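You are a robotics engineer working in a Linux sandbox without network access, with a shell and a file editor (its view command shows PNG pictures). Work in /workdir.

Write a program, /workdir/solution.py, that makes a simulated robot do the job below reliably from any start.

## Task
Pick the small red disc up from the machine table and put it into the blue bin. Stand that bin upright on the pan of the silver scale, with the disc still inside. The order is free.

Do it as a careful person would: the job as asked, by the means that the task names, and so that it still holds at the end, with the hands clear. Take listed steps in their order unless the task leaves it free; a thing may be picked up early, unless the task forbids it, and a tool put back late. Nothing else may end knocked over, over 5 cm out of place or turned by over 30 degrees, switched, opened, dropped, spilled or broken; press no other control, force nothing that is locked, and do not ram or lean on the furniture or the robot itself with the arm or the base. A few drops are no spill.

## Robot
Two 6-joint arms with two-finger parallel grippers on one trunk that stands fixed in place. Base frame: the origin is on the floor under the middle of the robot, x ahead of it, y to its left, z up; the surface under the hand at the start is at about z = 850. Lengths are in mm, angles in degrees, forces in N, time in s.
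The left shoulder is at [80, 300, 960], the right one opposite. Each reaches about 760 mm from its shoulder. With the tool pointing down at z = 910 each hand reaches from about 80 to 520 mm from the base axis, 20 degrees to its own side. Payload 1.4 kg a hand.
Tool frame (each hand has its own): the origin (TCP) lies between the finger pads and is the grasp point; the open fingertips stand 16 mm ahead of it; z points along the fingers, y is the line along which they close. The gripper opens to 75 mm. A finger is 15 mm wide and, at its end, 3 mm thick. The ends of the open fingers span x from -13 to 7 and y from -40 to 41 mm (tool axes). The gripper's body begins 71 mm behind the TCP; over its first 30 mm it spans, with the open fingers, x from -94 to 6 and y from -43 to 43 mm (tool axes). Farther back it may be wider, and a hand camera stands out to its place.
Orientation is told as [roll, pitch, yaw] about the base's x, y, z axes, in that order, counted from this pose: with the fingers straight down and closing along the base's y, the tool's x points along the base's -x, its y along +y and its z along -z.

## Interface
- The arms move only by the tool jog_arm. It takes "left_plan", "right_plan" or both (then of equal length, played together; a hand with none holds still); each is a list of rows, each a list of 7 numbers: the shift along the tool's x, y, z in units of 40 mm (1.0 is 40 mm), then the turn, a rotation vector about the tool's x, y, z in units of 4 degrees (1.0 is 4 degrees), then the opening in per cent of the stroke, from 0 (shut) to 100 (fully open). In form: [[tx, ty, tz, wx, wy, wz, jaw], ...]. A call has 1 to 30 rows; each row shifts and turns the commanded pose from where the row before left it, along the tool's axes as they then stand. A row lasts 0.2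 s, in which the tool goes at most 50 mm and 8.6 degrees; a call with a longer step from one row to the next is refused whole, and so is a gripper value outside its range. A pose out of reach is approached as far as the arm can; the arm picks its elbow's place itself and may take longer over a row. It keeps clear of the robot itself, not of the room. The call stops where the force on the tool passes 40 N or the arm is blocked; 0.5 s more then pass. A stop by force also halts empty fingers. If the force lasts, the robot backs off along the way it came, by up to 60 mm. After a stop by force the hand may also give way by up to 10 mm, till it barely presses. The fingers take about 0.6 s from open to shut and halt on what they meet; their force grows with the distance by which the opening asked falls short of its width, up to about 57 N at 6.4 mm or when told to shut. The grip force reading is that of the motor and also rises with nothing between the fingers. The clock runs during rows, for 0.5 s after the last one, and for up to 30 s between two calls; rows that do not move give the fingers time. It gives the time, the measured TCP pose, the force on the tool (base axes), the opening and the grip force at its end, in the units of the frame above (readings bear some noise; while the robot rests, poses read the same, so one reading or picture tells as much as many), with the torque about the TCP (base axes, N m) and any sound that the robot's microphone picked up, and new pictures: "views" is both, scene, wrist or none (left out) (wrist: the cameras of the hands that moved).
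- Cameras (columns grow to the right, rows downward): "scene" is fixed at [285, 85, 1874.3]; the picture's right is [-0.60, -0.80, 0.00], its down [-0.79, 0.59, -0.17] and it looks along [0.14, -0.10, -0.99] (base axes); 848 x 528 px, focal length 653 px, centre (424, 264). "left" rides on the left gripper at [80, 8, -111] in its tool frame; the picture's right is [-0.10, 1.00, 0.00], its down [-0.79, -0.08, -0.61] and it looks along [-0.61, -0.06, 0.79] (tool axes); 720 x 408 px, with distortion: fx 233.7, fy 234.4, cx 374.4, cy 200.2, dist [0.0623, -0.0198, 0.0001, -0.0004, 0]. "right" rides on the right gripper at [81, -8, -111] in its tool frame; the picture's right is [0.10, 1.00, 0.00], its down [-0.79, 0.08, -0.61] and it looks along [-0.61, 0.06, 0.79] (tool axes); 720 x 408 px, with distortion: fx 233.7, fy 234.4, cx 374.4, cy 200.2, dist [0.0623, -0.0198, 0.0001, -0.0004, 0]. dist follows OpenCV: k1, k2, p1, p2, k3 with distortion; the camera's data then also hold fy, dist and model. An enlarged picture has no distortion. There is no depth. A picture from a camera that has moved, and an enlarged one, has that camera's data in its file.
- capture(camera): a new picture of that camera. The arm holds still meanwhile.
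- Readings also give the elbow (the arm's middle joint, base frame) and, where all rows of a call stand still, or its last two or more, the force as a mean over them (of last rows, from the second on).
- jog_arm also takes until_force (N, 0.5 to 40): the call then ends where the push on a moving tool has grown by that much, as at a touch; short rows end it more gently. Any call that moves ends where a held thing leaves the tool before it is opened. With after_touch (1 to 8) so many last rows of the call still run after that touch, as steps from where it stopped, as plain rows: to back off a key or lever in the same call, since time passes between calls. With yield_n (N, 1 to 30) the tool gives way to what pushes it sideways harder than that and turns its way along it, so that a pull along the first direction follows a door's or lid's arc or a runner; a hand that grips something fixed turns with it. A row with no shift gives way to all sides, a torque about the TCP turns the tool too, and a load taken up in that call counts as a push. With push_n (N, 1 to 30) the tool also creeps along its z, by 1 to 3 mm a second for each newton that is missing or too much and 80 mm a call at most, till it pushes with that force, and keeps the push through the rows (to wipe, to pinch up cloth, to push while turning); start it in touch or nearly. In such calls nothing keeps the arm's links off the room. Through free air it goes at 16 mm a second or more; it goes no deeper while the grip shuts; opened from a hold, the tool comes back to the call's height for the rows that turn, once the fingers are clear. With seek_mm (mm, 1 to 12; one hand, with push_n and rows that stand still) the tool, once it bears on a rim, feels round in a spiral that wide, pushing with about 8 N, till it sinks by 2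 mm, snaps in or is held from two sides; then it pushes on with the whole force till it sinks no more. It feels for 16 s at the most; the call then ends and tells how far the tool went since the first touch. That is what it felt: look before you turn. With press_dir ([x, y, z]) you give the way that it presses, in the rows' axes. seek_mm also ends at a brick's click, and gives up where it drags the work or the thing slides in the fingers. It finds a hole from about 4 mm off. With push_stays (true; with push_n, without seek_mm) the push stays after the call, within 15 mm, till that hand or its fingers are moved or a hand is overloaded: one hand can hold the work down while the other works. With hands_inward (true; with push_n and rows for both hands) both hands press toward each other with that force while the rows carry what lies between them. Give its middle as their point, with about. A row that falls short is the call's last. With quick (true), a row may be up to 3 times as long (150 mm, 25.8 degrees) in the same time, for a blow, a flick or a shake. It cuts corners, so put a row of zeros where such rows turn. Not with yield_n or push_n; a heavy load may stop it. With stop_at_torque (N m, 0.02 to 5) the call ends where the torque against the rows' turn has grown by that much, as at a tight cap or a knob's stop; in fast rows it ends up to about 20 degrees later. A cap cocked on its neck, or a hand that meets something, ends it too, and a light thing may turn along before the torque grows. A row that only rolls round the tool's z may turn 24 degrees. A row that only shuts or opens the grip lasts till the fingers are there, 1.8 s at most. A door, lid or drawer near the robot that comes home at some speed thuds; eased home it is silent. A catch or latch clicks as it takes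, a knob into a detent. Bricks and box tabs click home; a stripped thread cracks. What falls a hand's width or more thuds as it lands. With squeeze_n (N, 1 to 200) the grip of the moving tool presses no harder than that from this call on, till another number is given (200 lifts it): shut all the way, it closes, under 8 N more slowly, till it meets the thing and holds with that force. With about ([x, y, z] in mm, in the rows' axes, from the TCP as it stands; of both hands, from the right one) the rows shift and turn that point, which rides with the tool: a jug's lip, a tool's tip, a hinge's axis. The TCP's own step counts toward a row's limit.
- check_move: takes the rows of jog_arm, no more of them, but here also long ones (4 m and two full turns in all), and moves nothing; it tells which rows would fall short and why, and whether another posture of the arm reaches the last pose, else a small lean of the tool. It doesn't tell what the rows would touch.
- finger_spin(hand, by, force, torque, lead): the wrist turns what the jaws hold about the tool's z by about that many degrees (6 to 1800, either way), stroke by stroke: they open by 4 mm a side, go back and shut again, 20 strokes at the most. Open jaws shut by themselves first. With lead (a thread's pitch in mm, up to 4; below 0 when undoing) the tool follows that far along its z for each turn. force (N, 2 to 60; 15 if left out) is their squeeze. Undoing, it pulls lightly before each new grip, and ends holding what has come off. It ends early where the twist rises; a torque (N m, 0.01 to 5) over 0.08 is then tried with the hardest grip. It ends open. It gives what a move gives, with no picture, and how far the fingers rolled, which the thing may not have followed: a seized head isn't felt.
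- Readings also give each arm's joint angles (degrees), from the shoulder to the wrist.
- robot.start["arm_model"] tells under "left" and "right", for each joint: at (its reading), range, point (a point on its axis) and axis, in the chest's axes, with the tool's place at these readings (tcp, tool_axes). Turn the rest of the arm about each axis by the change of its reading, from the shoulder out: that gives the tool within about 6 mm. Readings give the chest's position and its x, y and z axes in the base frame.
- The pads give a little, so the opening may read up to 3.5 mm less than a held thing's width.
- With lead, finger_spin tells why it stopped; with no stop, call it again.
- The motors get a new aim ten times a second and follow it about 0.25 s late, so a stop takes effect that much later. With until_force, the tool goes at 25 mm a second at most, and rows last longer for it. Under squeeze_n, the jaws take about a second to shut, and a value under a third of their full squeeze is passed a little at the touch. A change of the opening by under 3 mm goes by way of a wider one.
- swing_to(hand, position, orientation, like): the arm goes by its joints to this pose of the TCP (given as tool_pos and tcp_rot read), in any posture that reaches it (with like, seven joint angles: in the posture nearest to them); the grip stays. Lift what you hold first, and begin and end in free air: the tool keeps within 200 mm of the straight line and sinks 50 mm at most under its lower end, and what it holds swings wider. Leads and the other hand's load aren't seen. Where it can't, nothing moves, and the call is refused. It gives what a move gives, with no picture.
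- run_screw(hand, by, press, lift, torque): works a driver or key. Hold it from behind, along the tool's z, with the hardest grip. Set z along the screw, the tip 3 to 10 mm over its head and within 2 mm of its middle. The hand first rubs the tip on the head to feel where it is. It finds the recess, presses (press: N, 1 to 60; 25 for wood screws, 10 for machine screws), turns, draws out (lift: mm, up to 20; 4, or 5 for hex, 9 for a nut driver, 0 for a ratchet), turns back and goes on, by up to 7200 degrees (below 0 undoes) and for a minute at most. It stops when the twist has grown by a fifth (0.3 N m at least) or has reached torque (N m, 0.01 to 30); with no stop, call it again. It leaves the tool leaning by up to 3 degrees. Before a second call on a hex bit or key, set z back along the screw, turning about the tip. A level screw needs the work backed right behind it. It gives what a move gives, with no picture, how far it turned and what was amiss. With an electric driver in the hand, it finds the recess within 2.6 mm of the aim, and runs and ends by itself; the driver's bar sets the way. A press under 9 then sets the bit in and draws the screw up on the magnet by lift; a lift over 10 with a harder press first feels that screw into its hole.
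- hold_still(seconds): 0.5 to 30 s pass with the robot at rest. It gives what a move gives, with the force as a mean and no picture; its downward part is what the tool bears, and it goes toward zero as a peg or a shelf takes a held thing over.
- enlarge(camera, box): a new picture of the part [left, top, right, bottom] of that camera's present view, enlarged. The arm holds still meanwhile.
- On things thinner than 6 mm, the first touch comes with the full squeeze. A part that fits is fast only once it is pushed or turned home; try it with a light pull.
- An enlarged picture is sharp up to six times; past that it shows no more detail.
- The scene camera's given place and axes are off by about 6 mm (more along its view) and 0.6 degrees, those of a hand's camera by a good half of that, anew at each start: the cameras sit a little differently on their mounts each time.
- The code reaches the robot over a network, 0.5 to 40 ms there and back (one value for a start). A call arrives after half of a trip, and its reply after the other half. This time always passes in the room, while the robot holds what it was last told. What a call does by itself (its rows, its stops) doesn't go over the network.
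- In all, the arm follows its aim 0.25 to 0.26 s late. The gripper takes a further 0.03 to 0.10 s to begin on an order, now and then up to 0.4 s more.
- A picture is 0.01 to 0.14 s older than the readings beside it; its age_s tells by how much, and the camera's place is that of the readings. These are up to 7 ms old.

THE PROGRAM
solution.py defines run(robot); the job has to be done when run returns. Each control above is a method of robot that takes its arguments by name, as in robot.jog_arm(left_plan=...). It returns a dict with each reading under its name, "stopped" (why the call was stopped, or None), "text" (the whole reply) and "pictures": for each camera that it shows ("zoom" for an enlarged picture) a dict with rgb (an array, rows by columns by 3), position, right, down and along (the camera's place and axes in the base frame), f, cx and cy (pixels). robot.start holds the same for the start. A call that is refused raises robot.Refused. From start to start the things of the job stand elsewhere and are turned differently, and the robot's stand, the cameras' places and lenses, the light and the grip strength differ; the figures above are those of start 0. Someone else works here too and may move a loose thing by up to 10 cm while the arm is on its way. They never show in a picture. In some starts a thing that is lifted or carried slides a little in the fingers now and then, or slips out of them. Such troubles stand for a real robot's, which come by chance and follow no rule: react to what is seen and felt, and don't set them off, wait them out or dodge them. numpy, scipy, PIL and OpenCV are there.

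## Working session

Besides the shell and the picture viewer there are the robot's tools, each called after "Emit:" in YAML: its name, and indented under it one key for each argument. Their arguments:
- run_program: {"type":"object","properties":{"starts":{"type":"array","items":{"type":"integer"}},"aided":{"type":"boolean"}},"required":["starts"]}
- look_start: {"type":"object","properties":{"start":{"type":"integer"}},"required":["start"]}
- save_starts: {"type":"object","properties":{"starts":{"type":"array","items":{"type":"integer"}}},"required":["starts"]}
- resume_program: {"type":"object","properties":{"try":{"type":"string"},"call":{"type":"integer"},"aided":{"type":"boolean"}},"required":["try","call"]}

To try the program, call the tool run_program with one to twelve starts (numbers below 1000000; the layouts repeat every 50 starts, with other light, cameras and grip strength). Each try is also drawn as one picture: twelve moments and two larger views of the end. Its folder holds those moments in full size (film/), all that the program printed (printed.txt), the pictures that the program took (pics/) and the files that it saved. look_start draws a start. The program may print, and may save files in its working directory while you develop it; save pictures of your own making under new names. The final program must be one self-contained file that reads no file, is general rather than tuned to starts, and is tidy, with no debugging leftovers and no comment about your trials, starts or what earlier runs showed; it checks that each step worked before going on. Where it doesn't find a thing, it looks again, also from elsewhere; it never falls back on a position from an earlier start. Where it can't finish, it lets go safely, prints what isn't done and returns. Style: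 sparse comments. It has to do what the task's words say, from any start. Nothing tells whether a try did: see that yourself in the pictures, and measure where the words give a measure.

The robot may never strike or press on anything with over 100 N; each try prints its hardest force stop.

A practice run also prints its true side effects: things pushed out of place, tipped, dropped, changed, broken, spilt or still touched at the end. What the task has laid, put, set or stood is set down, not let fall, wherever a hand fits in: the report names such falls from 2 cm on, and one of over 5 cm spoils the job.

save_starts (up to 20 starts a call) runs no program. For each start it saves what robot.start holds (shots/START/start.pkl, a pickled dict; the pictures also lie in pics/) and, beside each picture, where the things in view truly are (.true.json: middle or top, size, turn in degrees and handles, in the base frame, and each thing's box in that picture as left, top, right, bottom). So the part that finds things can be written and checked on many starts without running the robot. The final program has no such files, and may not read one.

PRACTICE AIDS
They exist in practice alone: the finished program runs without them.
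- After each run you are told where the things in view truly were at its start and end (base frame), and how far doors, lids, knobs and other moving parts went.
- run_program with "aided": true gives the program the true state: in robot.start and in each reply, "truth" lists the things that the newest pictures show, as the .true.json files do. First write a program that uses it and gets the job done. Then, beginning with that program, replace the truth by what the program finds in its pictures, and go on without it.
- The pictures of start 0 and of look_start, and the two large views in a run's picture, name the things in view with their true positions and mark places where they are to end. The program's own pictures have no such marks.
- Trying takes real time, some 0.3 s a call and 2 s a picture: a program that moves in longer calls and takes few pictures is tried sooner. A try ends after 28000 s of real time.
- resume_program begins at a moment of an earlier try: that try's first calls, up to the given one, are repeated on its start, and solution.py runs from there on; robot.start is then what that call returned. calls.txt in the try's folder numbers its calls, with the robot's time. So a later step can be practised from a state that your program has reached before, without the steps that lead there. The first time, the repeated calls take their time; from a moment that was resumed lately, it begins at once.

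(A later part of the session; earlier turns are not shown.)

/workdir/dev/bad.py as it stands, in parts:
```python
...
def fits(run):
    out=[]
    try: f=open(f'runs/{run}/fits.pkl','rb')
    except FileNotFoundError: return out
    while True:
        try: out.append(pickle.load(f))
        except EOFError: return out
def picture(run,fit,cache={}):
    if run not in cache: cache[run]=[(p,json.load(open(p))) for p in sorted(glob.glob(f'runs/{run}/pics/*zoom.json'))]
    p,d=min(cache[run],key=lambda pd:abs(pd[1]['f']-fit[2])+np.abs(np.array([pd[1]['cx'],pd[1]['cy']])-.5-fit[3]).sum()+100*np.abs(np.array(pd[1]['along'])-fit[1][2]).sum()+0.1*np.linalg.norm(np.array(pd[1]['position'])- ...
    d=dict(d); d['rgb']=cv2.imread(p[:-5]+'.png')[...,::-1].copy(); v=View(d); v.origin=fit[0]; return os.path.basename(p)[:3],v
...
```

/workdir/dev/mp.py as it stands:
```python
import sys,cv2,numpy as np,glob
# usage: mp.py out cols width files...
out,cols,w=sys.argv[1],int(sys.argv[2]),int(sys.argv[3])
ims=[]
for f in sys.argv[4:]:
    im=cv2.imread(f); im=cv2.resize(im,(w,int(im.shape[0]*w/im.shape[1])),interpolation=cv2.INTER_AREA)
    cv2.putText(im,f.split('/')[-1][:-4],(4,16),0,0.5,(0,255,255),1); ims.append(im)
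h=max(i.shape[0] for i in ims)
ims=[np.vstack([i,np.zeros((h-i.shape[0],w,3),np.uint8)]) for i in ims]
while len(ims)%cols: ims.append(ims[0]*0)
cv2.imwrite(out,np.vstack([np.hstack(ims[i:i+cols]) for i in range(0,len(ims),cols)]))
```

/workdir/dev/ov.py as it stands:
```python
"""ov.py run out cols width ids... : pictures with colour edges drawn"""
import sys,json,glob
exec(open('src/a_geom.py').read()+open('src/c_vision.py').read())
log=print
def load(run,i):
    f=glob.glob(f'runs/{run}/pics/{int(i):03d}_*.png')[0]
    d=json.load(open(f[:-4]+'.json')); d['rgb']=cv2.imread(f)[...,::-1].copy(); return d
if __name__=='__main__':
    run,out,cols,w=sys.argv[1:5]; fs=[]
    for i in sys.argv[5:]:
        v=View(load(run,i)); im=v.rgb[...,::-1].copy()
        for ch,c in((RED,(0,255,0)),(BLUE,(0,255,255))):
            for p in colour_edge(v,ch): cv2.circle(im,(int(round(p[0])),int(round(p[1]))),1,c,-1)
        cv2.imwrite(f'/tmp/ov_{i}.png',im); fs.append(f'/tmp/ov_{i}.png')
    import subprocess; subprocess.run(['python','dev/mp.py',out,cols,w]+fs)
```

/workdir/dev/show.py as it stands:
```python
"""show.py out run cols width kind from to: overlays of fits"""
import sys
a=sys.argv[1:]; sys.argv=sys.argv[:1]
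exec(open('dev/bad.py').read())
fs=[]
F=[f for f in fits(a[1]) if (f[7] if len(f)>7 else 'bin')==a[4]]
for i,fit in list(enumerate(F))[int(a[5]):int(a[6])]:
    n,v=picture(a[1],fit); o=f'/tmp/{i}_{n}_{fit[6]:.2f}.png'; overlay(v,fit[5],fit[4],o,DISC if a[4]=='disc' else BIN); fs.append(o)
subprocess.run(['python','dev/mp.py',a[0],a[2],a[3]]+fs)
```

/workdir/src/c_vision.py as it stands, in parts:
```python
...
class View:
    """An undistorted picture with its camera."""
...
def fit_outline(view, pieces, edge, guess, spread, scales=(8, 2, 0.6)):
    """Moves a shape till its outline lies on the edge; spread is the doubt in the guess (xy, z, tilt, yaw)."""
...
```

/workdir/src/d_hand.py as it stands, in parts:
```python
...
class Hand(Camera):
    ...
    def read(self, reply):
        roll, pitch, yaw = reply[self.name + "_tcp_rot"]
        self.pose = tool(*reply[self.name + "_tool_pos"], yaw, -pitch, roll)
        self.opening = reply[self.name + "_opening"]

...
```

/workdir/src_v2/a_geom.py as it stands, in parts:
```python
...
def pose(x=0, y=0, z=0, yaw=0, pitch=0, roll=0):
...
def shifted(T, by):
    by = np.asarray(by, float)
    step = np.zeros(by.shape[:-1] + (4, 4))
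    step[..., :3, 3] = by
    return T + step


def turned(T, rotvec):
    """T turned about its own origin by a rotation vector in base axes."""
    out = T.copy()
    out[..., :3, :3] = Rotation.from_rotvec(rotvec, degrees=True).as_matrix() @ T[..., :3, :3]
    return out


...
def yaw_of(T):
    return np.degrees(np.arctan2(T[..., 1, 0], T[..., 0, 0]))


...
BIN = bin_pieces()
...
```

```bash
cd /workdir; ls runs/023_start55; cut -c1-220 runs/023_start55/log.txt | head -150
```

```text
calls.txt
film
film.png
fits.pkl
log.txt
pics
printed.txt
solution.py
   left t 2.6 10 cmd [ 270.0  440.0 1000.0   20.0   10.0    0.0] err [ 0.9  0.0 -0.5  0.1 -0.4  0.1] m33 F [5.0, 2.4, 3.9] op 75.0 0.1  
   right t 5.3 10 cmd [ 270.0 -440.0 1000.0  -20.0   10.0   -0.0] err [ 1.0  0.4 -2.1 -0.1 -0.5 -0.1] m33 F [2.3, -0.8, 2.4] op 75.3 0.0  
scale [('0.51', array([800.4, -88.0,  45.6]))]
search scene [509.1  -9.1 850.8] [ 0.5 -0.1] ['-164 0.96', '17 0.80', '-164 0.96', '17 0.80', '17 0.80', '-164 0.96'] 394
   upright 0.94
disc scene [492.0 223.0 837.6] [ 0.7  2.6 -0.0] 0.99 110
SURVEY bin [509.2  -9.4 850.0] -163.8 0.0 disc [490.5 218.8 850.0] [array([424.6, 207.7])] off pan 301.7
   direct 61.3 staged 11.7
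STEP bin left 11.7 [463.5 -22.7 900.0 -73.8  30.0   0.0]
   left t 22.8 20 cmd [453.8  10.9 973.4 -73.8  30.0   0.0] err [0.9 2.1 3.3 0.5 0.0 0.4] m43 F [-5.4, 3.9, -2.3] op 55.8 0.2  
lens left [-1.1  0.0  0.3] op 55.8 blue [0.0, 0.91]
bin left [516.8 -14.7 856.6] [ 0.1 -4.5] -167.0 0.40 164 2
RETRY the bin is no longer where it was
   left t 28.5 20 cmd [ 270.0  440.0 1000.0   20.0   10.0    0.0] err [-0.8 -2.8 -0.2 -0.1  0.3 -0.1] m33 F [-2.4, -3.4, -3.9] op 55.8 0.1  
scale [('0.51', array([800.4, -88.0,  45.6])), ('0.51', array([800.4, -88.0,  45.6]))]
search scene [509.0  -9.2 851.2] [ 0.5 -0.2] ['-164 0.96', '17 0.80', '-164 0.96', '17 0.80', '17 0.80', '-164 0.95'] 393
   upright 0.94
disc scene [491.9 223.0 837.5] [ 0.7  2.7 -0.0] 0.99 110
SURVEY bin [509.2  -9.4 850.0] -163.8 0.0 disc [490.4 218.8 850.0] [array([424.6, 207.7])] off pan 301.7
   direct 61.3 staged 12.4
STEP bin left 12.4 [463.6 -22.7 900.0 -73.8  30.0   0.0]
   left t 44.7 20 cmd [453.8  10.9 973.4 -73.8  30.0   0.0] err [-0.4  3.0  3.2  0.2  0.1  0.5] m43 F [-7.0, 3.3, -2.8] op 55.8 0.0  
lens left [-1.0  0.0  0.1] op 55.8 blue [0.0, 0.93]
bin left [516.9 -14.5 856.7] [ 0.1 -4.6] -167.1 0.40 161 2
RETRY the bin is no longer where it was
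   left t 50.4 20 cmd [ 270.0  440.0 1000.0   20.0   10.0    0.0] err [-1.3 -1.9 -2.4  0.0  0.4 -0.1] m33 F [-0.5, -1.8, -1.0] op 55.8 0.1  
scale [('0.51', array([800.3, -88.0,  45.6])), ('0.51', array([800.4, -88.0,  45.6]))]
search scene [509.0  -9.2 851.1] [ 0.5 -0.2] ['-164 0.96', '17 0.79', '-164 0.96', '17 0.79', '17 0.79', '-164 0.96'] 394
   upright 0.94
disc scene [491.9 222.9 837.7] [ 0.7  2.7 -0.0] 0.99 110
SURVEY bin [509.1  -9.4 850.0] -163.8 0.0 disc [490.5 218.8 850.0] [array([424.6, 207.7])] off pan 301.7
   direct 61.3 staged 12.6
STEP bin left 12.6 [554.7   3.9 909.0 -73.8  50.0   0.0]
   left t 67.8 24 cmd [539.7  55.3 971.6 -73.8  50.0   0.0] err [0.4 4.3 1.4 0.5 0.1 0.5] m50 F [-11.4, 2.1, -3.6] op 55.8 0.1  
lens left [-1.6  0.5  1.1] op 55.8 blue [0.04, 0.0]
bin left [521.4 -16.5 849.4] [ 0.6 -1.0] -164.5 0.97 371 2
   offset [12.3 -7.0 -0.6] [ 0.6 -1.0 -0.8]
   left t 70.2 5 cmd [556.4  28.5 938.5 -75.9  49.7   1.8] err [-2.2  2.6  3.4  0.2  0.2 -0.6] m44 F [-8.3, 3.0, -1.6] op 55.8 0.1  
lens left [-1.1 -0.0  0.3] op 55.8 blue [0.88, 0.0]
bin left [521.3 -17.5 849.9] [ 0.9 -1.3] -164.5 0.92 356 2
   left t 72.4 5 cmd [565.7  -5.8 910.1 -76.3  49.5   2.3] err [-2.2  3.0  2.6  0.1  0.0 -0.5] m36 F [-6.6, 3.3, -0.6] op 55.8 0.1  
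lens left [-1.0  0.1 -0.2] op 55.8 blue [0.99, 0.0]
bin left [521.1 -18.6 850.6] [ 0.9 -1.6] -164.7 0.72 327 2
   left t 74.0 2 cmd [567.2  -9.6 908.6 -76.3  49.5   2.3] err [-1.1  1.6  4.7 -0.3  0.2 -0.1] m34 F [-7.4, 4.2, -1.8] op 55.8 0.0  
   TAKE miss 2.6 [-0.7  1.1  2.2]
   left t 76.1 4 cmd [567.2  -9.6 908.6 -76.3  49.5   2.3] err [ 0.1  0.8  5.6  0.3  0.5 -0.2] m34 F [-0.3, 1.2, 1.5] op 8.9 55.8  
   left t 77.5 4 cmd [568.3  -6.1 954.5 -75.1  50.2   1.1] err [-0.8 -0.2 -0.7 -0.3 -0.5  0.4] m18 F [-6.7, 3.1, -2.2] op 8.8 56.1  
bin left [523.5 -15.2 890.3] [ 1.3 -2.0] -164.9 0.75 371 5
   HELD change [-2.8 -0.1 -0.3] [ 0.1 -0.8 -0.3]
   left t 80.9 7 cmd [542.6  27.1 954.1 -44.1  50.7  -0.1] err [ -1.1   1.4 -11.1   0.2  -1.4  -0.4] m93 F [1.3, 0.7, -1.5] op 8.8 56.2  
   left t 81.8 2 cmd [543.6  25.8 964.1 -44.1  50.7  -0.1] err [ -2.5   2.7 -15.4   0.3  -1.8  -0.6] m88 F [4.7, -2.4, -3.0] op 8.8 55.7  
bin left [505.1  -1.8 886.1] [1.6 0.5] -134.9 0.80 368 5
   HELD change [ 0.5 -0.3 -0.3] [-0.0  0.0  0.0]
   left t 85.8 7 cmd [510.1  52.7 954.2 -14.1  51.2  -0.6] err [ -1.1   2.2 -10.2  -1.2  -1.6   1.0] m132 F [6.0, -3.5, 0.5] op 8.8 56.5  
   left t 86.8 2 cmd [511.1  50.8 963.4 -14.1  51.2  -0.6] err [ -3.3   3.1 -16.5  -1.4  -1.7   1.3] m127 F [-0.9, 1.2, -4.8] op 8.8 56.1  
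   left t 87.7 2 cmd [513.1  49.7 970.0 -14.1  51.2  -0.6] err [ -2.4   2.4 -14.0  -1.3  -1.4   1.1] m122 F [-0.7, 1.2, -3.5] op 8.8 55.7  
bin left [494.4   8.3 893.1] [2.0 0.2] -105.6 0.76 374 5
   HELD change [ 0.6 -0.8  0.4] [ 0.4  0.1 -0.0]
scale [('0.50', array([800.5, -88.0,  45.5])), ('0.51', array([800.4, -88.0,  45.6]))]
bin scene [484.3  13.3 890.7] [0.6 1.4] -104.8 0.73 353 2
   LINEUP [-1.8  2.5  0.0] z -3.0
   left t 94.0 4 cmd [509.2  56.0 929.6 -13.7  51.4  -1.1] err [-2.7  0.0 -0.2 -0.9 -0.7  0.7] m123 F [1.5, -1.4, 1.6] op 8.8 56.3  
   left t 95.3 4 cmd [509.2  56.0 911.6 -13.7  51.4  -1.1] err [-2.3 -0.2  3.0 -0.7 -0.2  0.5] m118 F [-0.5, -0.2, 1.5] op 8.8 55.5  
   left t 96.3 2 cmd [509.2  56.0 906.6 -13.7  51.4  -1.1] err [ 0.4 -1.5  8.4 -0.4  0.6  0.1] m117 F [-0.7, -0.1, 2.9] op 8.8 56.5  
   left t 97.2 2 cmd [509.2  56.0 901.6 -13.7  51.4  -1.1] err [ 2.0 -2.5 13.6 -0.1  1.4 -0.4] m116 F [-1.0, -0.8, 4.3] op 8.8 55.9  
   SET [ 2.0 -2.5  3.6]
   left t 99.2 4 cmd [509.2  56.0 901.6 -13.7  51.4  -1.1] err [ 1.9 -3.0 14.3 -0.2  1.5 -0.3] m116 F [1.3, 1.0, 0.4] op 55.6 0.1  
   left t 100.9 6 cmd [463.9  68.2 939.0 -13.7  51.4  -1.1] err [ 3.2 -1.0 -1.3 -0.3 -0.0 -0.1] m101 F [5.0, -3.0, -0.8] op 55.6 0.1  
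   left t 104.6 15 cmd [ 270.0  440.0 1000.0   20.0   10.0    0.0] err [-2.5 -1.6 -3.7  0.1  0.2 -0.0] m33 F [-1.6, -2.0, -2.8] op 55.6 0.0  
scale [('0.51', array([800.5, -88.0,  45.5])), ('0.51', array([800.4, -88.0,  45.6]))]
search scene [485.6  13.1 848.8] [0.3 0.6] ['-105 0.98', '74 0.78', '-105 0.98', '74 0.78', '74 0.78', '-105 0.98'] 434
   upright 0.95
disc scene [491.9 223.0 837.6] [ 0.7  2.7 -0.0] 0.99 110
SURVEY bin [485.9  12.7 850.0] -104.6 0.0 disc [490.5 218.8 850.0] [array([424.8, 207.9])] off pan 330.3
   direct 11.8 staged 11.2
STEP disc left 1.3 [486.2 219.5 867.3 -10.0  15.0   0.0]
   left t 126.6 11 cmd [476.4 215.4 973.9 -11.0  15.9   0.8] err [-1.8  1.7  0.3  0.5  0.4 -0.2] m43 F [-9.5, 2.2, -4.0] op 67.8 0.1  
lens left [-0.3  0.1 -0.9] op 67.8 blue [0.0, 0.0]
disc left [501.5 217.0 845.9] [ 1.2 -0.7 -0.8] 0.98 107
   offset [11.0 -1.8 -4.1] [ 1.2 -0.7 -0.8]
   STRAY [0.0 0.0] gap 148
   left t 128.9 6 cmd [487.5 218.4 897.8 -11.1  15.4   1.4] err [ 0.6 -1.7  6.5  0.2  0.9 -0.4] m72 F [0.6, -0.2, 1.6] op 67.8 0.1  
lens left [-0.1  0.2 -1.1] op 67.8 blue [0.0, 0.0]
   STRAY [0.0 0.0] gap 148
disc left [500.8 217.2 847.8] [ 1.0 -0.5 -0.8] 0.97 98
   left t 130.5 3 cmd [496.3 217.5 875.1 -11.1  15.3   1.1] err [-1.4 -2.0  3.4  0.2  0.2 -0.2] m79 F [-0.9, 0.0, -0.1] op 67.8 0.1  
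lens left [-0.3  0.1 -1.0] op 67.8 blue [0.0, 0.0]
disc left [501.2 216.4 848.0] [ 1.0 -0.9 -0.8] 0.98 92
   left t 131.7 2 cmd [497.9 218.7 872.1 -11.1  15.3   1.1] err [-2.8 -1.5  2.3  0.3 -0.3 -0.1] m80 F [-5.3, 1.3, 0.2] op 67.8 0.2  
   left t 132.6 2 cmd [497.9 218.7 865.3 -11.1  15.3   1.1] err [ 2.0 -1.9  6.5  0.3  0.6 -0.1] m82 F [-0.8, -1.3, 2.5] op 67.8 0.0  
   left t 133.6 2 cmd [497.9 218.7 860.3 -11.1  15.3   1.1] err [ 1.5 -1.6  7.0  0.3  0.5 -0.1] m84 F [0.1, 0.7, 2.2] op 67.8 0.1  
   left t 134.5 2 cmd [497.9 218.7 855.3 -11.1  15.3   1.1] err [ 1.6 -1.4 11.7  0.3  0.6 -0.1] m86 F [3.5, -1.4, 5.4] op 67.6 0.1  
disc left [501.1 216.4 848.0] [ 1.3 -0.7 -0.8] 0.98 93
   MISS [3.4 0.8] z 0.7 tilt 15
   left t 136.2 4 cmd [497.9 218.7 855.3 -11.1  15.3   1.1] err [ 2.9  2.0 11.5  0.2  1.0  0.4] m86 F [2.6, -0.6, 4.9] op 38.8 55.9  
   left t 137.6 4 cmd [497.9 218.7 885.3 -11.1  15.3   1.1] err [-3.5  2.3 -8.7  0.1 -1.1  0.3] m74 F [-1.4, 1.0, -2.3] op 38.8 55.8  
   left t 143.2 25 cmd [ 499.5    4.5  981.3 -108.2   30.1   13.8] err [ 0.8  2.8  1.5  0.3 -0.1  0.7] m15 F [-10.3, 4.9, -4.7] op 38.8 55.9  
bin left [499.1   5.0 853.1] [ 1.0 -1.9] -105.9 0.96 335 2
   offset [13.2 -7.7  3.1] [ 1.0 -1.9 -1.3]
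   left t 144.8 3 cmd [ 498.5   -2.7  957.0 -106.8   28.5    9.7] err [ 0.3  0.6  4.3 -0.2  0.4  0.9] m8 F [-1.2, 1.4, 0.8] op 38.8 56.1  
bin left [498.7   4.5 853.4] [ 1.0 -1.9] -105.8 0.93 308 2
   left t 146.6 4 cmd [ 499.2   -2.4  921.4 -106.7   28.5    9.8] err [-0.8  0.8 -8.7  0.5 -0.0 -0.8] m23 F [7.8, -3.9, 2.4] op 38.8 55.9  
   left t 147.6 2 cmd [ 499.9   -3.2  929.1 -106.7   28.5    9.8] err [-1.4  0.6 -8.1  0.3  0.1 -0.5] m19 F [-1.1, 0.4, -2.5] op 38.8 56.3  
bin left [497.9   3.6 853.4] [ 0.7 -2.1] -105.6 0.89 447 2
   left t 149.4 4 cmd [ 499.1   -2.8  899.4 -106.6   28.7   10.0] err [-1.8  1.2 -6.8  0.3 -0.1 -1.0] m33 F [3.5, -1.4, -0.5] op 38.8 56.2  
   left t 150.3 2 cmd [ 500.7   -3.8  905.5 -106.6   28.7   10.0] err [-2.1  1.1 -6.0  0.1 -0.1 -0.6] m29 F [1.7, 0.0, -0.7] op 38.8 55.7  
bin left [497.6   3.5 853.0] [ 0.8 -2.1] -105.3 0.85 428 2
   left t 152.0 3 cmd [ 499.5   -2.7  881.0 -106.4   28.6   10.1] err [-1.5  0.5 -5.1 -0.0 -0.0 -0.3] m39 F [-1.6, 2.6, -1.1] op 38.8 56.3  
   left t 152.9 2 cmd [ 500.8   -3.2  885.5 -106.4   28.6   10.1] err [-3.1  1.6 -6.5  0.2 -0.0 -0.6] m36 F [-2.1, 2.3, -2.2] op 38.8 56.4  
   left t 153.8 2 cmd [ 502.3   -4.2  887.3 -106.4   28.6   10.1] err [-1.7  1.4 -0.9 -0.1  0.1  0.1] m34 F [-2.0, 0.1, -1.1] op 38.8 56.0  
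   left t 154.8 2 cmd [ 501.3   -4.1  882.4 -106.4   28.6   10.1] err [-0.5  0.5  1.8 -0.3  0.2  0.3] m36 F [3.2, -1.4, -0.2] op 38.8 56.5  
   left t 155.7 2 cmd [ 500.1   -3.3  879.5 -106.4   28.6   10.1] err [-0.6  1.6 -1.1 -0.0  0.1 -0.1] m39 F [8.8, -5.0, 1.0] op 38.8 55.9  
   RELEASE miss 2.8 [-0.9 -0.3 -2.6]
   left t 157.5 4 cmd [ 500.1   -3.3  879.5 -106.4   28.6   10.1] err [-0.7  1.7 -1.6 -0.0  0.1 -0.1] m39 F [0.5, -0.6, 0.0] op 47.8 0.0  
   left t 159.7 8 cmd [ 496.3   -3.9  966.9 -106.4   28.6   10.1] err [ 0.0  2.3  3.3 -0.4  0.2  0.5] m7 F [-7.3, 4.0, -3.3] op 47.8 0.0  
   left t 166.3 30 cmd [ 270.0  440.0 1000.0   20.0   10.0    0.0] err [-1.7 -0.9 -1.7 -0.6  0.1  0.2] m33 F [-4.0, -3.2, -4.8] op 47.8 0.1  
scale [('0.51', array([800.4, -88.0,  45.6])), ('0.51', array([800.4, -88.0,  45.6]))]
search scene [485.6  13.1 848.3] [0.3 0.7] ['-105 0.98', '75 0.78', '-105 0.98', '75 0.78', '75 0.78', '-105 0.98'] 435
   upright 0.95
disc scene [494.0   5.4 829.8] [-2.4 -0.4 -0.0] 1.00 110
SURVEY bin [485.9  12.7 850.0] -104.6 0.0 disc [491.2   2.1 853.0] [array([424.6, 207.7])] off pan 330.3
   direct 10.5 staged 10.6
STEP bin right 10.5 [455.3  69.7 918.0 -14.6  65.0   0.0]
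   right t 178.2 17 cmd [ 393.9   85.7 1004.5  -14.6   65.0    0.0] err [-0.6 -1.5  3.5 -0.5 -0.4  0.6] m35 F [-2.0, -9.6, -1.7] op 56.2 0.0  
lens right [ 2.4 -1.9  1.0] op 56.2 blue [0.0, 0.0]
bin right [491.0  13.6 851.7] [1.6 0.1] -104.6 0.98 293 2
   offset [5.2 0.9 1.7] [1.6 0.1 0.1]
   right t 180.7 6 cmd [421.0  78.4 940.6 -17.8  64.5   3.6] err [-1.5  0.8  5.6 -1.7  0.6  1.6] m39 F [0.1, 0.0, 1.4] op 56.2 0.0  
lens right [ 2.4 -1.7  0.9] op 56.2 blue [0.0, 0.0]
bin right [492.9  10.0 851.5] [ 1.6 -0.1] -104.9 0.93 431 2
   right t 182.8 5 cmd [462.5  65.3 921.0 -18.3  64.6   3.7] err [-1.0  0.9  7.4 -1.2  0.5  1.5] m44 F [-1.9, -0.9, 0.9] op 56.2 0.1  
lens right [ 2.4 -1.6  0.9] op 56.2 blue [0.46, 0.0]
bin right [493.3   9.8 851.4] [ 1.7 -0.1] -104.9 0.85 424 2
   right t 184.3 2 cmd [463.7  64.2 914.3 -18.3  64.6   3.7] err [-0.5  2.2  9.8 -1.8  0.6  2.1] m45 F [-1.4, 0.0, 1.5] op 56.2 0.0  
   right t 185.2 2 cmd [463.3  62.9 911.6 -18.3  64.6   3.7] err [-0.1  2.2  9.0 -1.6  0.6  1.8] m45 F [-1.2, 0.8, 1.9] op 56.2 0.0  
   TAKE miss 0.6 [-0.2  0.3 -0.4]
   right t 187.0 4 cmd [463.3  62.9 911.6 -18.3  64.6   3.7] err [-0.2  1.9  7.0 -1.3  0.5  1.4] m45 F [-0.6, 0.8, 2.2] op 8.9 56.0  
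   right t 188.3 4 cmd [460.7  68.5 960.8 -19.0  65.0   4.8] err [ -0.4  -3.7 -15.2   3.9  -0.5  -4.4] m44 F [0.1, 0.2, -3.5] op 8.9 56.1  
   right t 189.5 3 cmd [461.1  71.7 974.6 -19.0  65.0   4.8] err [ -0.6  -2.2 -12.1   3.3  -0.4  -3.5] m44 F [0.0, -2.7, -3.4] op 8.9 56.3  
bin right [490.7  12.4 895.9] [0.7 0.9] -105.7 0.83 365 2
   HELD change [ 0.6  0.8 -0.2] [ 0.4  0.0 -1.2]
   right t 191.6 5 cmd [507.6  38.5 960.5  -8.1  65.4   4.1] err [ -1.8   0.1 -10.7   2.4  -0.9  -2.4] m70 F [3.2, 6.2, 0.0] op 8.8 56.2  
   right t 192.5 2 cmd [509.1  38.4 970.2  -8.1  65.4   4.1] err [ -3.5  -0.3 -17.2   3.0  -1.1  -3.2] m70 F [-0.3, 0.0, -6.2] op 8.8 56.0  
   right t 193.4 2 cmd [510.9  38.8 977.0  -8.1  65.4   4.1] err [ -2.5   0.1 -15.9   2.4  -1.0  -2.6] m70 F [0.5, 2.0, -3.6] op 8.8 56.1  
bin right [544.7 -10.9 891.7] [2.0 4.1] -95.9 0.77 337 5
   HELD change [-0.7 -3.3 -2.7] [ 1.3  3.0 -0.4]
   right t 197.3 5 cmd [556.7   6.9 959.8   3.4  68.8   1.7] err [ -4.2   0.5 -11.4   1.4  -1.6  -1.5] m97 F [4.7, 4.0, 1.3] op 8.8 55.7  
   right t 198.3 2 cmd [560.5   6.5 970.1   3.4  68.8   1.7] err [ -5.0  -0.9 -16.6   1.8  -1.7  -2.1] m98 F [-0.9, -0.7, -2.6] op 8.8 55.7  
   right t 199.2 2 cmd [561.6   7.7 975.7   3.4  68.8   1.7] err [ -4.2  -0.0 -15.8   1.8  -1.7  -2.0] m98 F [-3.7, -3.3, -4.0] op 8.8 55.6  
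bin right [604.8 -37.2 893.3] [0.8 1.6] -87.4 0.77 339 5
```

```bash
cd /workdir; cat dev/bad.py; python dev/show.py /tmp/o.png runs/023_start55 2 800 bin 0 2; ls runs/023_start55/pics | head -20
```

```text
"""bad.py out maxmatch runs... : overlays of poor bin fits"""
import sys,pickle,subprocess,os
sys.argv,args=sys.argv[:1],sys.argv[1:]
exec(open('dev/ov.py').read().split("if __name__")[0])
def fits(run):
    out=[]
    try: f=open(f'runs/{run}/fits.pkl','rb')
    except FileNotFoundError: return out
    while True:
        try: out.append(pickle.load(f))
        except EOFError: return out
def picture(run,fit,cache={}):
    if run not in cache: cache[run]=[(p,json.load(open(p))) for p in sorted(glob.glob(f'runs/{run}/pics/*zoom.json'))]
    p,d=min(cache[run],key=lambda pd:abs(pd[1]['f']-fit[2])+np.abs(np.array([pd[1]['cx'],pd[1]['cy']])-.5-fit[3]).sum()+100*np.abs(np.array(pd[1]['along'])-fit[1][2]).sum()+0.1*np.linalg.norm(np.array(pd[1]['position'])-fit[0]))
    d=dict(d); d['rgb']=cv2.imread(p[:-5]+'.png')[...,::-1].copy(); v=View(d); v.origin=fit[0]; return os.path.basename(p)[:3],v
def overlay(v,T,edge,out,pieces=None):
    pieces=pieces or BIN
    im=v.rgb[...,::-1].copy(); m=np.zeros(im.shape[:2],np.uint8)
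    for p in pieces:
        c=v.project(apply(T,p)); cv2.fillConvexPoly(m,cv2.convexHull(np.round(c*16).astype(np.int32)),255,shift=4)
    cv2.drawContours(im,cv2.findContours(m,cv2.RETR_LIST,cv2.CHAIN_APPROX_NONE)[0],-1,(0,0,255),1)
    if len(edge):
      d=outline_distance(v,pieces,T,edge)*v.mm_per_pixel(T[:3,3])
      for p,e in zip(edge,d): cv2.circle(im,(int(round(p[0])),int(round(p[1]))),2,(255,255,255) if abs(e)<0.8 else (0,255,255) if e>0 else (0,255,0),-1)
    cv2.imwrite(out,im)
if args:
    fs=[]; allm=[]
    for run in args[2:]:
        run=os.path.basename(run)
        for fit in fits(run):
            kind=fit[7] if len(fit)>7 else 'bin'
            allm.append(fit[6])
            if fit[6]<float(args[1])+(0.25 if kind=='disc' else 0):
                n,v=picture(run,fit); o=f'/tmp/{run[4:]}_{n}_{fit[6]:.2f}.png'; overlay(v,fit[5],fit[4],o,DISC if kind=='disc' else BIN); fs.append(o)
    print(len(fs),'of',len(allm),np.percentile(allm,[5,25,50,75]))
    subprocess.run(['python','dev/mp.py',args[0],'3','620']+fs[:12])
000_left.json
000_left.png
000_right.json
000_right.png
000_scene.json
000_scene.png
004_scene.json
004_scene.png
005_zoom.json
005_zoom.png
006_zoom.json
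006_zoom.png
010_zoom.json
010_zoom.png
011_zoom.json
011_zoom.png
014_scene.json
014_scene.png
015_zoom.json
015_zoom.pngTraceback (most recent call last):
  File "/workdir/dev/mp.py", line 8, in <module>
    h=max(i.shape[0] for i in ims)
ValueError: max() iterable argument is empty
```

View /tmp/o.png

```text
The path /tmp/o.png does not exist. Please provide a valid path.
```

```bash
cd /workdir; python dev/show.py /tmp/o.png 023_start55 2 800 bin 0 3
```

```text
(no output)
```

View /tmp/o.png

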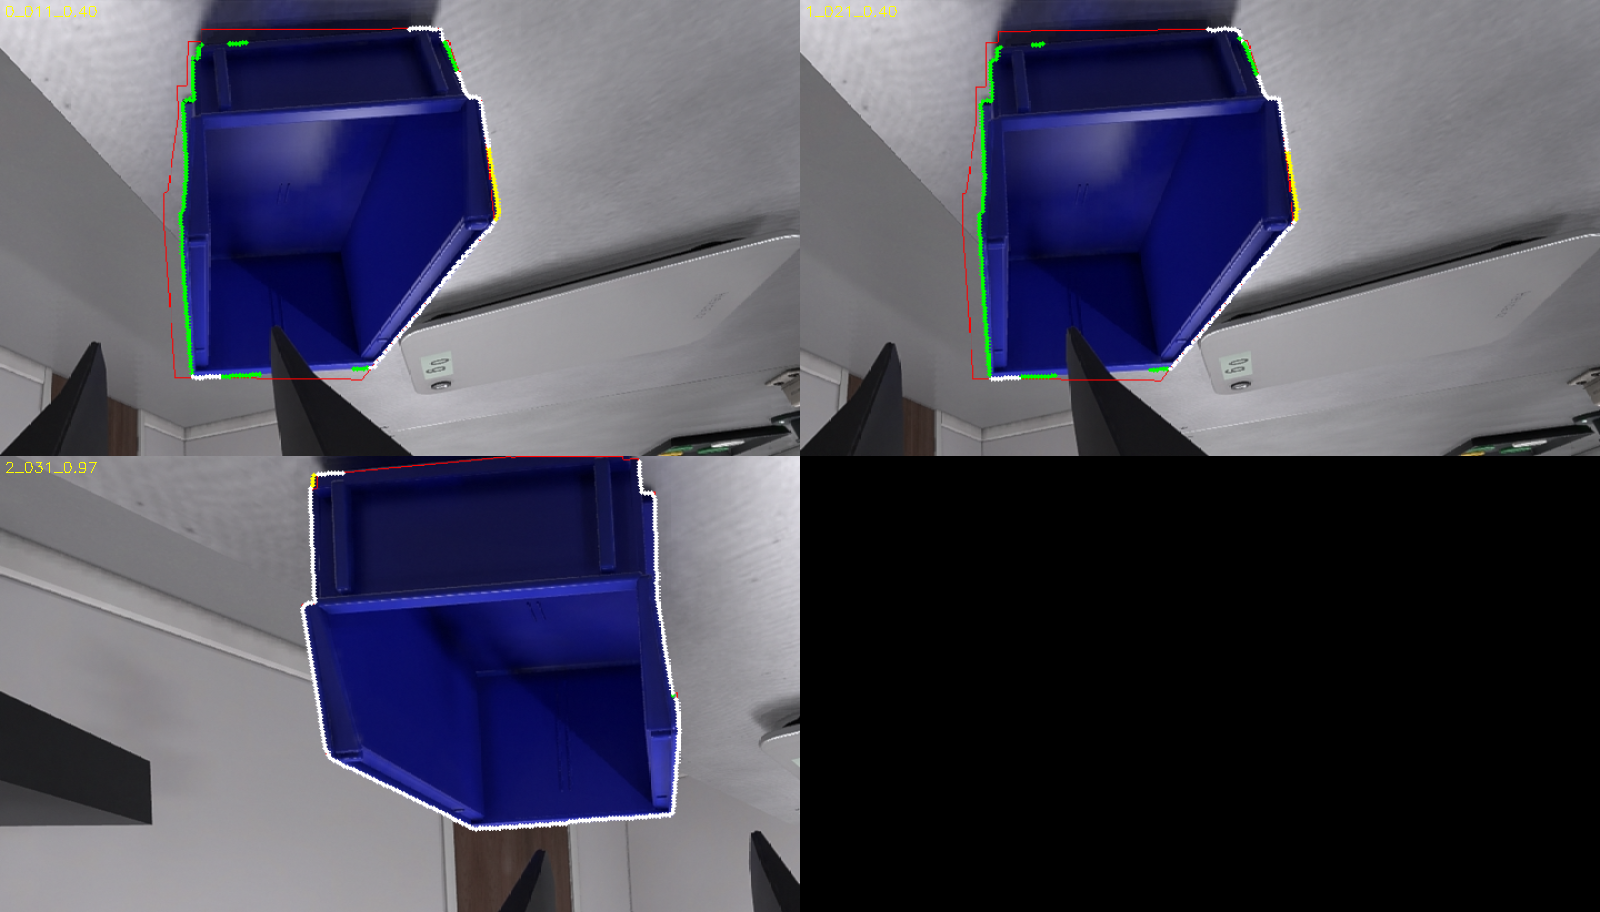

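```bash
cd /workdir; cat dev/ov.py; cat > /tmp/t1.py <<'EOF'
import sys
sys.argv=sys.argv[:1]
exec(open('dev/bad.py').read())
F=[f for f in fits('023_start55') if f[7]=='bin']
n,v=picture('023_start55',F[0]); edge=F[0][4].astype(float)
guess=pose(509.2,-9.4,850,-163.8)
doubt=28
np.set_printoptions(suppress=True,precision=1)
def lean_of(T): return Rotation.from_matrix(T[:3, :3] @ pose(yaw=-yaw_of(T))[:3, :3]).as_rotvec(degrees=True)[:2]
def p(f): print(f.pose[:3,3],lean_of(f.pose),'%.1f %.2f'%(yaw_of(f.pose),f.match))
p(fit_outline(v, BIN, edge, guess, (3, 3, 1, 1), (2, 0.7)))
for sc in [(14,),(14,4),(14,8,4),(14,14,4,4)]:
    rough = fit_outline(v, BIN, edge, guess, (doubt / 2, doubt / 4, doubt / 12, doubt / 8), sc); p(rough)
    p(fit_outline(v, BIN, edge, rough.pose, (3, 3, 1, 1), (2, 0.7)))
print('true-ish')
p(fit_outline(v, BIN, edge, pose(521,-16.5,849.4,-164.5), (3, 3, 1, 1), (2, 0.7)))
EOF
python /tmp/t1.py
```

```text
"""ov.py run out cols width ids... : pictures with colour edges drawn"""
import sys,json,glob
exec(open('src/a_geom.py').read()+open('src/c_vision.py').read())
log=print
def load(run,i):
    f=glob.glob(f'runs/{run}/pics/{int(i):03d}_*.png')[0]
    d=json.load(open(f[:-4]+'.json')); d['rgb']=cv2.imread(f)[...,::-1].copy(); return d
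if __name__=='__main__':
    run,out,cols,w=sys.argv[1:5]; fs=[]
    for i in sys.argv[5:]:
        v=View(load(run,i)); im=v.rgb[...,::-1].copy()
        for ch,c in((RED,(0,255,0)),(BLUE,(0,255,255))):
            for p in colour_edge(v,ch): cv2.circle(im,(int(round(p[0])),int(round(p[1]))),1,c,-1)
        cv2.imwrite(f'/tmp/ov_{i}.png',im); fs.append(f'/tmp/ov_{i}.png')
    import subprocess; subprocess.run(['python','dev/mp.py',out,cols,w]+fs)
[517.2 -15.  856.2] [ 0.1 -4.2] -166.9 0.42
[516.4 -14.5 856.4] [ 1.1 -3. ] -165.8 0.36
[517.3 -14.4 856.9] [ 0.3 -5.5] -166.7 0.38
[517.5 -14.2 857.3] [ 0.3 -6. ] -166.5 0.36
[517.5 -14.3 857. ] [ 0.  -6.2] -166.9 0.37
[517.6 -14.2 857.2] [ 0.4 -6. ] -166.4 0.36
[517.6 -14.3 857. ] [ 0.1 -6.3] -166.8 0.37
[517.5 -14.2 857.3] [ 0.3 -6. ] -166.5 0.36
[517.6 -14.2 857. ] [ 0.1 -6.3] -166.8 0.37
true-ish
[521.1 -17.9 852.3] [ 0.4 -1.4] -165.2 0.92
```

```bash
cd /workdir; nproc; cat > dev/t_conv.py <<'EOF'
import sys,time
sys.argv,myargs=sys.argv[:1],sys.argv[1:]
exec(open('dev/bad.py').read())
from multiprocessing import Pool
rng=np.random.default_rng(0)
cases=[]
for r in sorted(glob.glob('runs/02[0-3]_*')):
    r=os.path.basename(r)
    F=[f for f in fits(r) if len(f)>7 and f[7]=='bin' and f[6]>0.8 and len(f[4])>=60 and f[0][2]<1500 and abs(f[5][2,3]-850)<20]
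    for f in F[::3]: cases.append((r,f))
print(len(cases))
HULL=[np.vstack(BIN)]
def mk(f):
    v=View.__new__(View); v.origin,v.axes,v.f,v.centre=f[:4]; return v
def variant(k,v,edge,guess,doubt):
    fs=[fit_outline(v, BIN, edge, guess, (3, 3, 1, 1), (2, 0.7))]
    sp=(doubt / 2, doubt / 4, doubt / 12, doubt / 8)
    shapes={0:[BIN],1:[HULL],2:[HULL,BIN],3:[BIN,HULL]}[k]
    for s in shapes:
        rough = fit_outline(v, s, edge, guess, sp, (doubt / 2, 4))
        fs.append(fit_outline(v, BIN, edge, rough.pose, (3, 3, 1, 1), (2, 0.7)))
        if fs[-1].match>0.82: break
    return max(fs,key=lambda f:f.match)
def one(a):
    i,(r,f),mag=a
    rng=np.random.default_rng(i)
    d=rng.normal(size=3)*[1,1,0.6]; d*=mag/np.linalg.norm(d)
    w=rng.normal(size=3); w*=mag/7/np.linalg.norm(w)
    guess=turned(shifted(f[5],d),w); v=mk(f); out=[]
    for k in range(3):
        t=time.process_time(); g=variant(k,v,f[4].astype(float),guess,28)
        out.append((np.linalg.norm((g.pose-f[5])[:3,3]),g.match,time.process_time()-t))
    return out
if __name__=='__main__':
    with Pool(4) as P:
        for mag in (12,25,45):
            R=np.array(P.map(one,[(i,c,mag) for i,c in enumerate(cases)]))
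            for k in range(3):
                e,m,t=R[:,k].T
                print(mag,k,'ok %.3f'%np.mean(e<4),'refused %.3f'%np.mean(m<0.42),'wrong accepted %.3f'%np.mean((e>=6)&(m>=0.42)),'med err %.1f'%np.median(e),'t %.2f'%t.mean())
EOF
OMP_NUM_THREADS=1 OPENBLAS_NUM_THREADS=1 python dev/t_conv.py
```

```text
2
86
12 0 ok 0.988 refused 0.012 wrong accepted 0.000 med err 0.0 t 0.48
12 1 ok 1.000 refused 0.000 wrong accepted 0.000 med err 0.1 t 0.38
12 2 ok 1.000 refused 0.000 wrong accepted 0.000 med err 0.1 t 0.42
25 0 ok 0.988 refused 0.012 wrong accepted 0.000 med err 0.1 t 0.60
25 1 ok 1.000 refused 0.000 wrong accepted 0.000 med err 0.1 t 0.47
25 2 ok 1.000 refused 0.000 wrong accepted 0.000 med err 0.1 t 0.50
45 0 ok 0.953 refused 0.035 wrong accepted 0.012 med err 0.1 t 0.67
45 1 ok 1.000 refused 0.000 wrong accepted 0.000 med err 0.1 t 0.50
45 2 ok 1.000 refused 0.000 wrong accepted 0.000 med err 0.1 t 0.53
```

```bash
cd /workdir; sed -e 's/f\[6\]>0.8 and/f[6]>0.6 and/; s/abs(f\[5\]\[2,3\]-850)<20/f[5][2,3]>875/; s/F\[::3\]/F[::2]/; s/for mag in (12,25,45)/for mag in (10,20)/; s/w\*=mag\/7/w*=mag\/2/; s/guess,28)/guess,20)/' dev/t_conv.py > /tmp/t_conv2.py; OMP_NUM_THREADS=1 OPENBLAS_NUM_THREADS=1 python /tmp/t_conv2.py; grep -n "offset\|RETRY\|STEP\|^bin\|^disc left\|^disc right\|SURVEY" runs/023_start66/log.txt | cut -c1-150 | head -70
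```

```text
125
10 0 ok 0.992 refused 0.000 wrong accepted 0.008 med err 0.1 t 0.53
10 1 ok 0.992 refused 0.000 wrong accepted 0.008 med err 0.1 t 0.41
10 2 ok 0.992 refused 0.000 wrong accepted 0.008 med err 0.1 t 0.56
20 0 ok 0.968 refused 0.000 wrong accepted 0.024 med err 0.1 t 0.75
20 1 ok 0.976 refused 0.000 wrong accepted 0.016 med err 0.1 t 0.56
20 2 ok 0.984 refused 0.000 wrong accepted 0.008 med err 0.1 t 0.76
7:SURVEY bin [476.5  29.4 850.0] -179.2 0.0 disc [586.8 146.9 850.0] [array([555.0, 224.0])] off pan 310.8
8:STEP disc left 1.7 [583.4 150.9 867.4 -50.0  30.0   0.0]
11:disc left [585.8 113.9 856.5] [-3.5 -1.7 -0.0] 0.99 105
12:   offset [ -1.0 -33.0   6.5] [-3.5 -1.7 -0.0]
13:RETRY the disc is no longer where it was
19:SURVEY bin [476.5  29.4 850.0] -179.2 0.0 disc [586.8 146.9 850.0] [array([555.0, 224.0])] off pan 310.8
20:STEP disc left 1.8 [582.0 146.9 867.5   0.0  25.0   0.0]
23:disc left [586.4 113.6 853.6] [-3.2 -2.3  0.0] 0.96 103
24:   offset [ -0.4 -33.3   3.6] [-3.2 -2.3  0.0]
29:disc left [625.9  26.2 857.6] [-3.3 -1.8  0.0] 1.00 25
30:RETRY the disc is no longer where it was
36:SURVEY bin [476.5  29.4 850.0] -179.2 0.0 disc [625.7  59.4 850.0] [array([555.0, 224.0])] off pan 310.7
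37:STEP disc left 6.4 [619.9  62.7 866.8 -30.0  40.0  -0.0]
40:disc left [622.0  23.6 859.4] [-3.5 -1.4  0.0] 0.99 107
41:   offset [ -3.7 -35.8   9.4] [-3.5 -1.4  0.0]
46:disc left [621.2  27.3 858.5] [-3.3 -0.8  0.0] 1.00 86
50:disc left [621.1  28.8 857.6] [-3.3 -0.8  0.0] 0.99 69
56:disc left [621.5  29.5 856.9] [-3.2 -0.5  0.1] 0.99 49
61:bin left [468.8  -6.6 858.6] [-4.2  0.2] -179.8 0.87 276 2
62:   offset [ -7.7 -36.1   8.6] [-4.3  0.2 -0.6]
64:bin left [470.1  -3.3 858.4] [-4.7  0.0] -179.4 0.88 303 2
66:bin left [469.7  -1.2 858.0] [-4.9 -0.2] -179.4 0.89 494 2
68:bin left [469.7   0.0 857.8] [-4.8 -0.1] -179.7 0.88 457 2
79:SURVEY bin [476.5  29.4 850.0] -179.2 0.0 disc [481.8  38.1 853.0] [array([555.0, 224.0])] off pan 310.9
80:STEP bin right 0.9 [429.0  28.8 900.0  90.8  30.0  -0.0]
83:bin right [470.2  -7.1 841.2] [-3.0  3.6] -177.3 0.93 352 2
84:   offset [ -6.3 -36.6  -8.8] [-3.0  3.6  2.0]
85:RETRY the bin is no longer where it was
91:SURVEY bin [476.5  29.4 850.0] -179.2 0.0 disc [481.8  38.1 853.0] [array([555.0, 224.0])] off pan 310.9
92:STEP bin right 0.9 [477.4 -32.5 900.0   0.8  30.0   0.0]
95:bin right [466.9 -16.2 838.0] [-5.3  4.7] -177.9 0.93 473 2
96:   offset [ -9.6 -45.6 -12.0] [-5.3  4.8  1.5]
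97:RETRY the bin is no longer where it was
103:SURVEY bin [476.5  29.4 850.0] -179.2 0.0 disc [481.8  38.1 853.0] [array([555.0, 224.0])] off pan 311.0
104:STEP bin right 1.5 [429.0  28.8 909.0  90.8  50.0  -0.0]
107:bin right [470.6  -1.2 837.1] [-2.4  3.5] -177.7 0.91 325 2
108:   offset [ -6.0 -30.6 -12.9] [-2.4  3.5  1.5]
109:RETRY the bin is no longer where it was
115:SURVEY bin [476.5  29.4 850.0] -179.2 0.0 disc [481.8  38.1 853.0] [array([555.0, 224.0])] off pan 310.9
116:STEP bin right 1.6 [429.0  28.8 900.0  90.8  30.0  -0.0]
119:bin right [477.6 -13.0 849.5] [-4.5 -1.8] -176.9 0.50 174 2
120:   offset [  1.1 -42.4  -0.5] [-4.5 -1.7  2.3]
121:RETRY the bin is no longer where it was
127:SURVEY bin [476.5  29.4 850.0] -179.2 0.0 disc [481.8  38.1 853.0] [array([555.0, 224.0])] off pan 310.9
128:STEP bin right 1.6 [477.4 -32.6 900.0   0.8  30.0   0.0]
131:bin right [466.9 -16.1 837.7] [-5.3  4.7] -178.0 0.92 487 2
132:   offset [ -9.7 -45.6 -12.3] [-5.2  4.8  1.5]
133:RETRY the bin is no longer where it was
139:SURVEY bin [476.5  29.4 850.0] -179.2 0.0 disc [481.8  38.1 853.0] [array([555.0, 224.0])] off pan 310.9
140:STEP bin right 2.2 [485.4 -32.5 909.0   0.8  50.0   0.0]
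143:bin right [471.9 -18.3 830.7] [-6.3  3.1] -179.3 0.89 294 2
144:   offset [ -4.7 -47.7 -19.3] [-6.4  3.1  0.1]
147:bin right [473.3 -13.9 829.0] [-5.4  3.9] -178.5 0.78 422 2
151:bin right [474.4 -11.1 832.4] [-5.1  4.8] -178.8 0.74 394 2
156:bin right [472.7 -21.7 875.0] [-10.0   4.5] -179.3 0.80 391 5
160:bin right [494.9 -75.2 870.4] [-7.5  4.4] -179.7 0.81 406 5
164:bin right [ 518.5 -131.8  868.2] [-7.5  4.5] -179.6 0.81 401 5
168:bin right [ 549.8 -185.3  874.7] [-6.7  3.5] -179.7 0.82 406 5
172:bin right [ 574.2 -242.5  873.4] [-6.6  3.5] -180.0 0.81 403 5
175:bin right [ 592.7 -297.8  870.7] [-6.7  3.6] 179.9 0.81 406 5
178:bin right [ 603.7 -298.5  870.0] [-6.8  3.6] 179.9 0.81 404 5
181:bin scene [ 611.5 -257.2  883.2] [-0.9 -2.5] -179.5 0.33 181 2
196:SURVEY bin [ 619.5 -268.0  868.0] 179.6 0.0 disc [ 625.2 -257.7  871.0] [array([555.0, 224.0])] off pan 17.0
```

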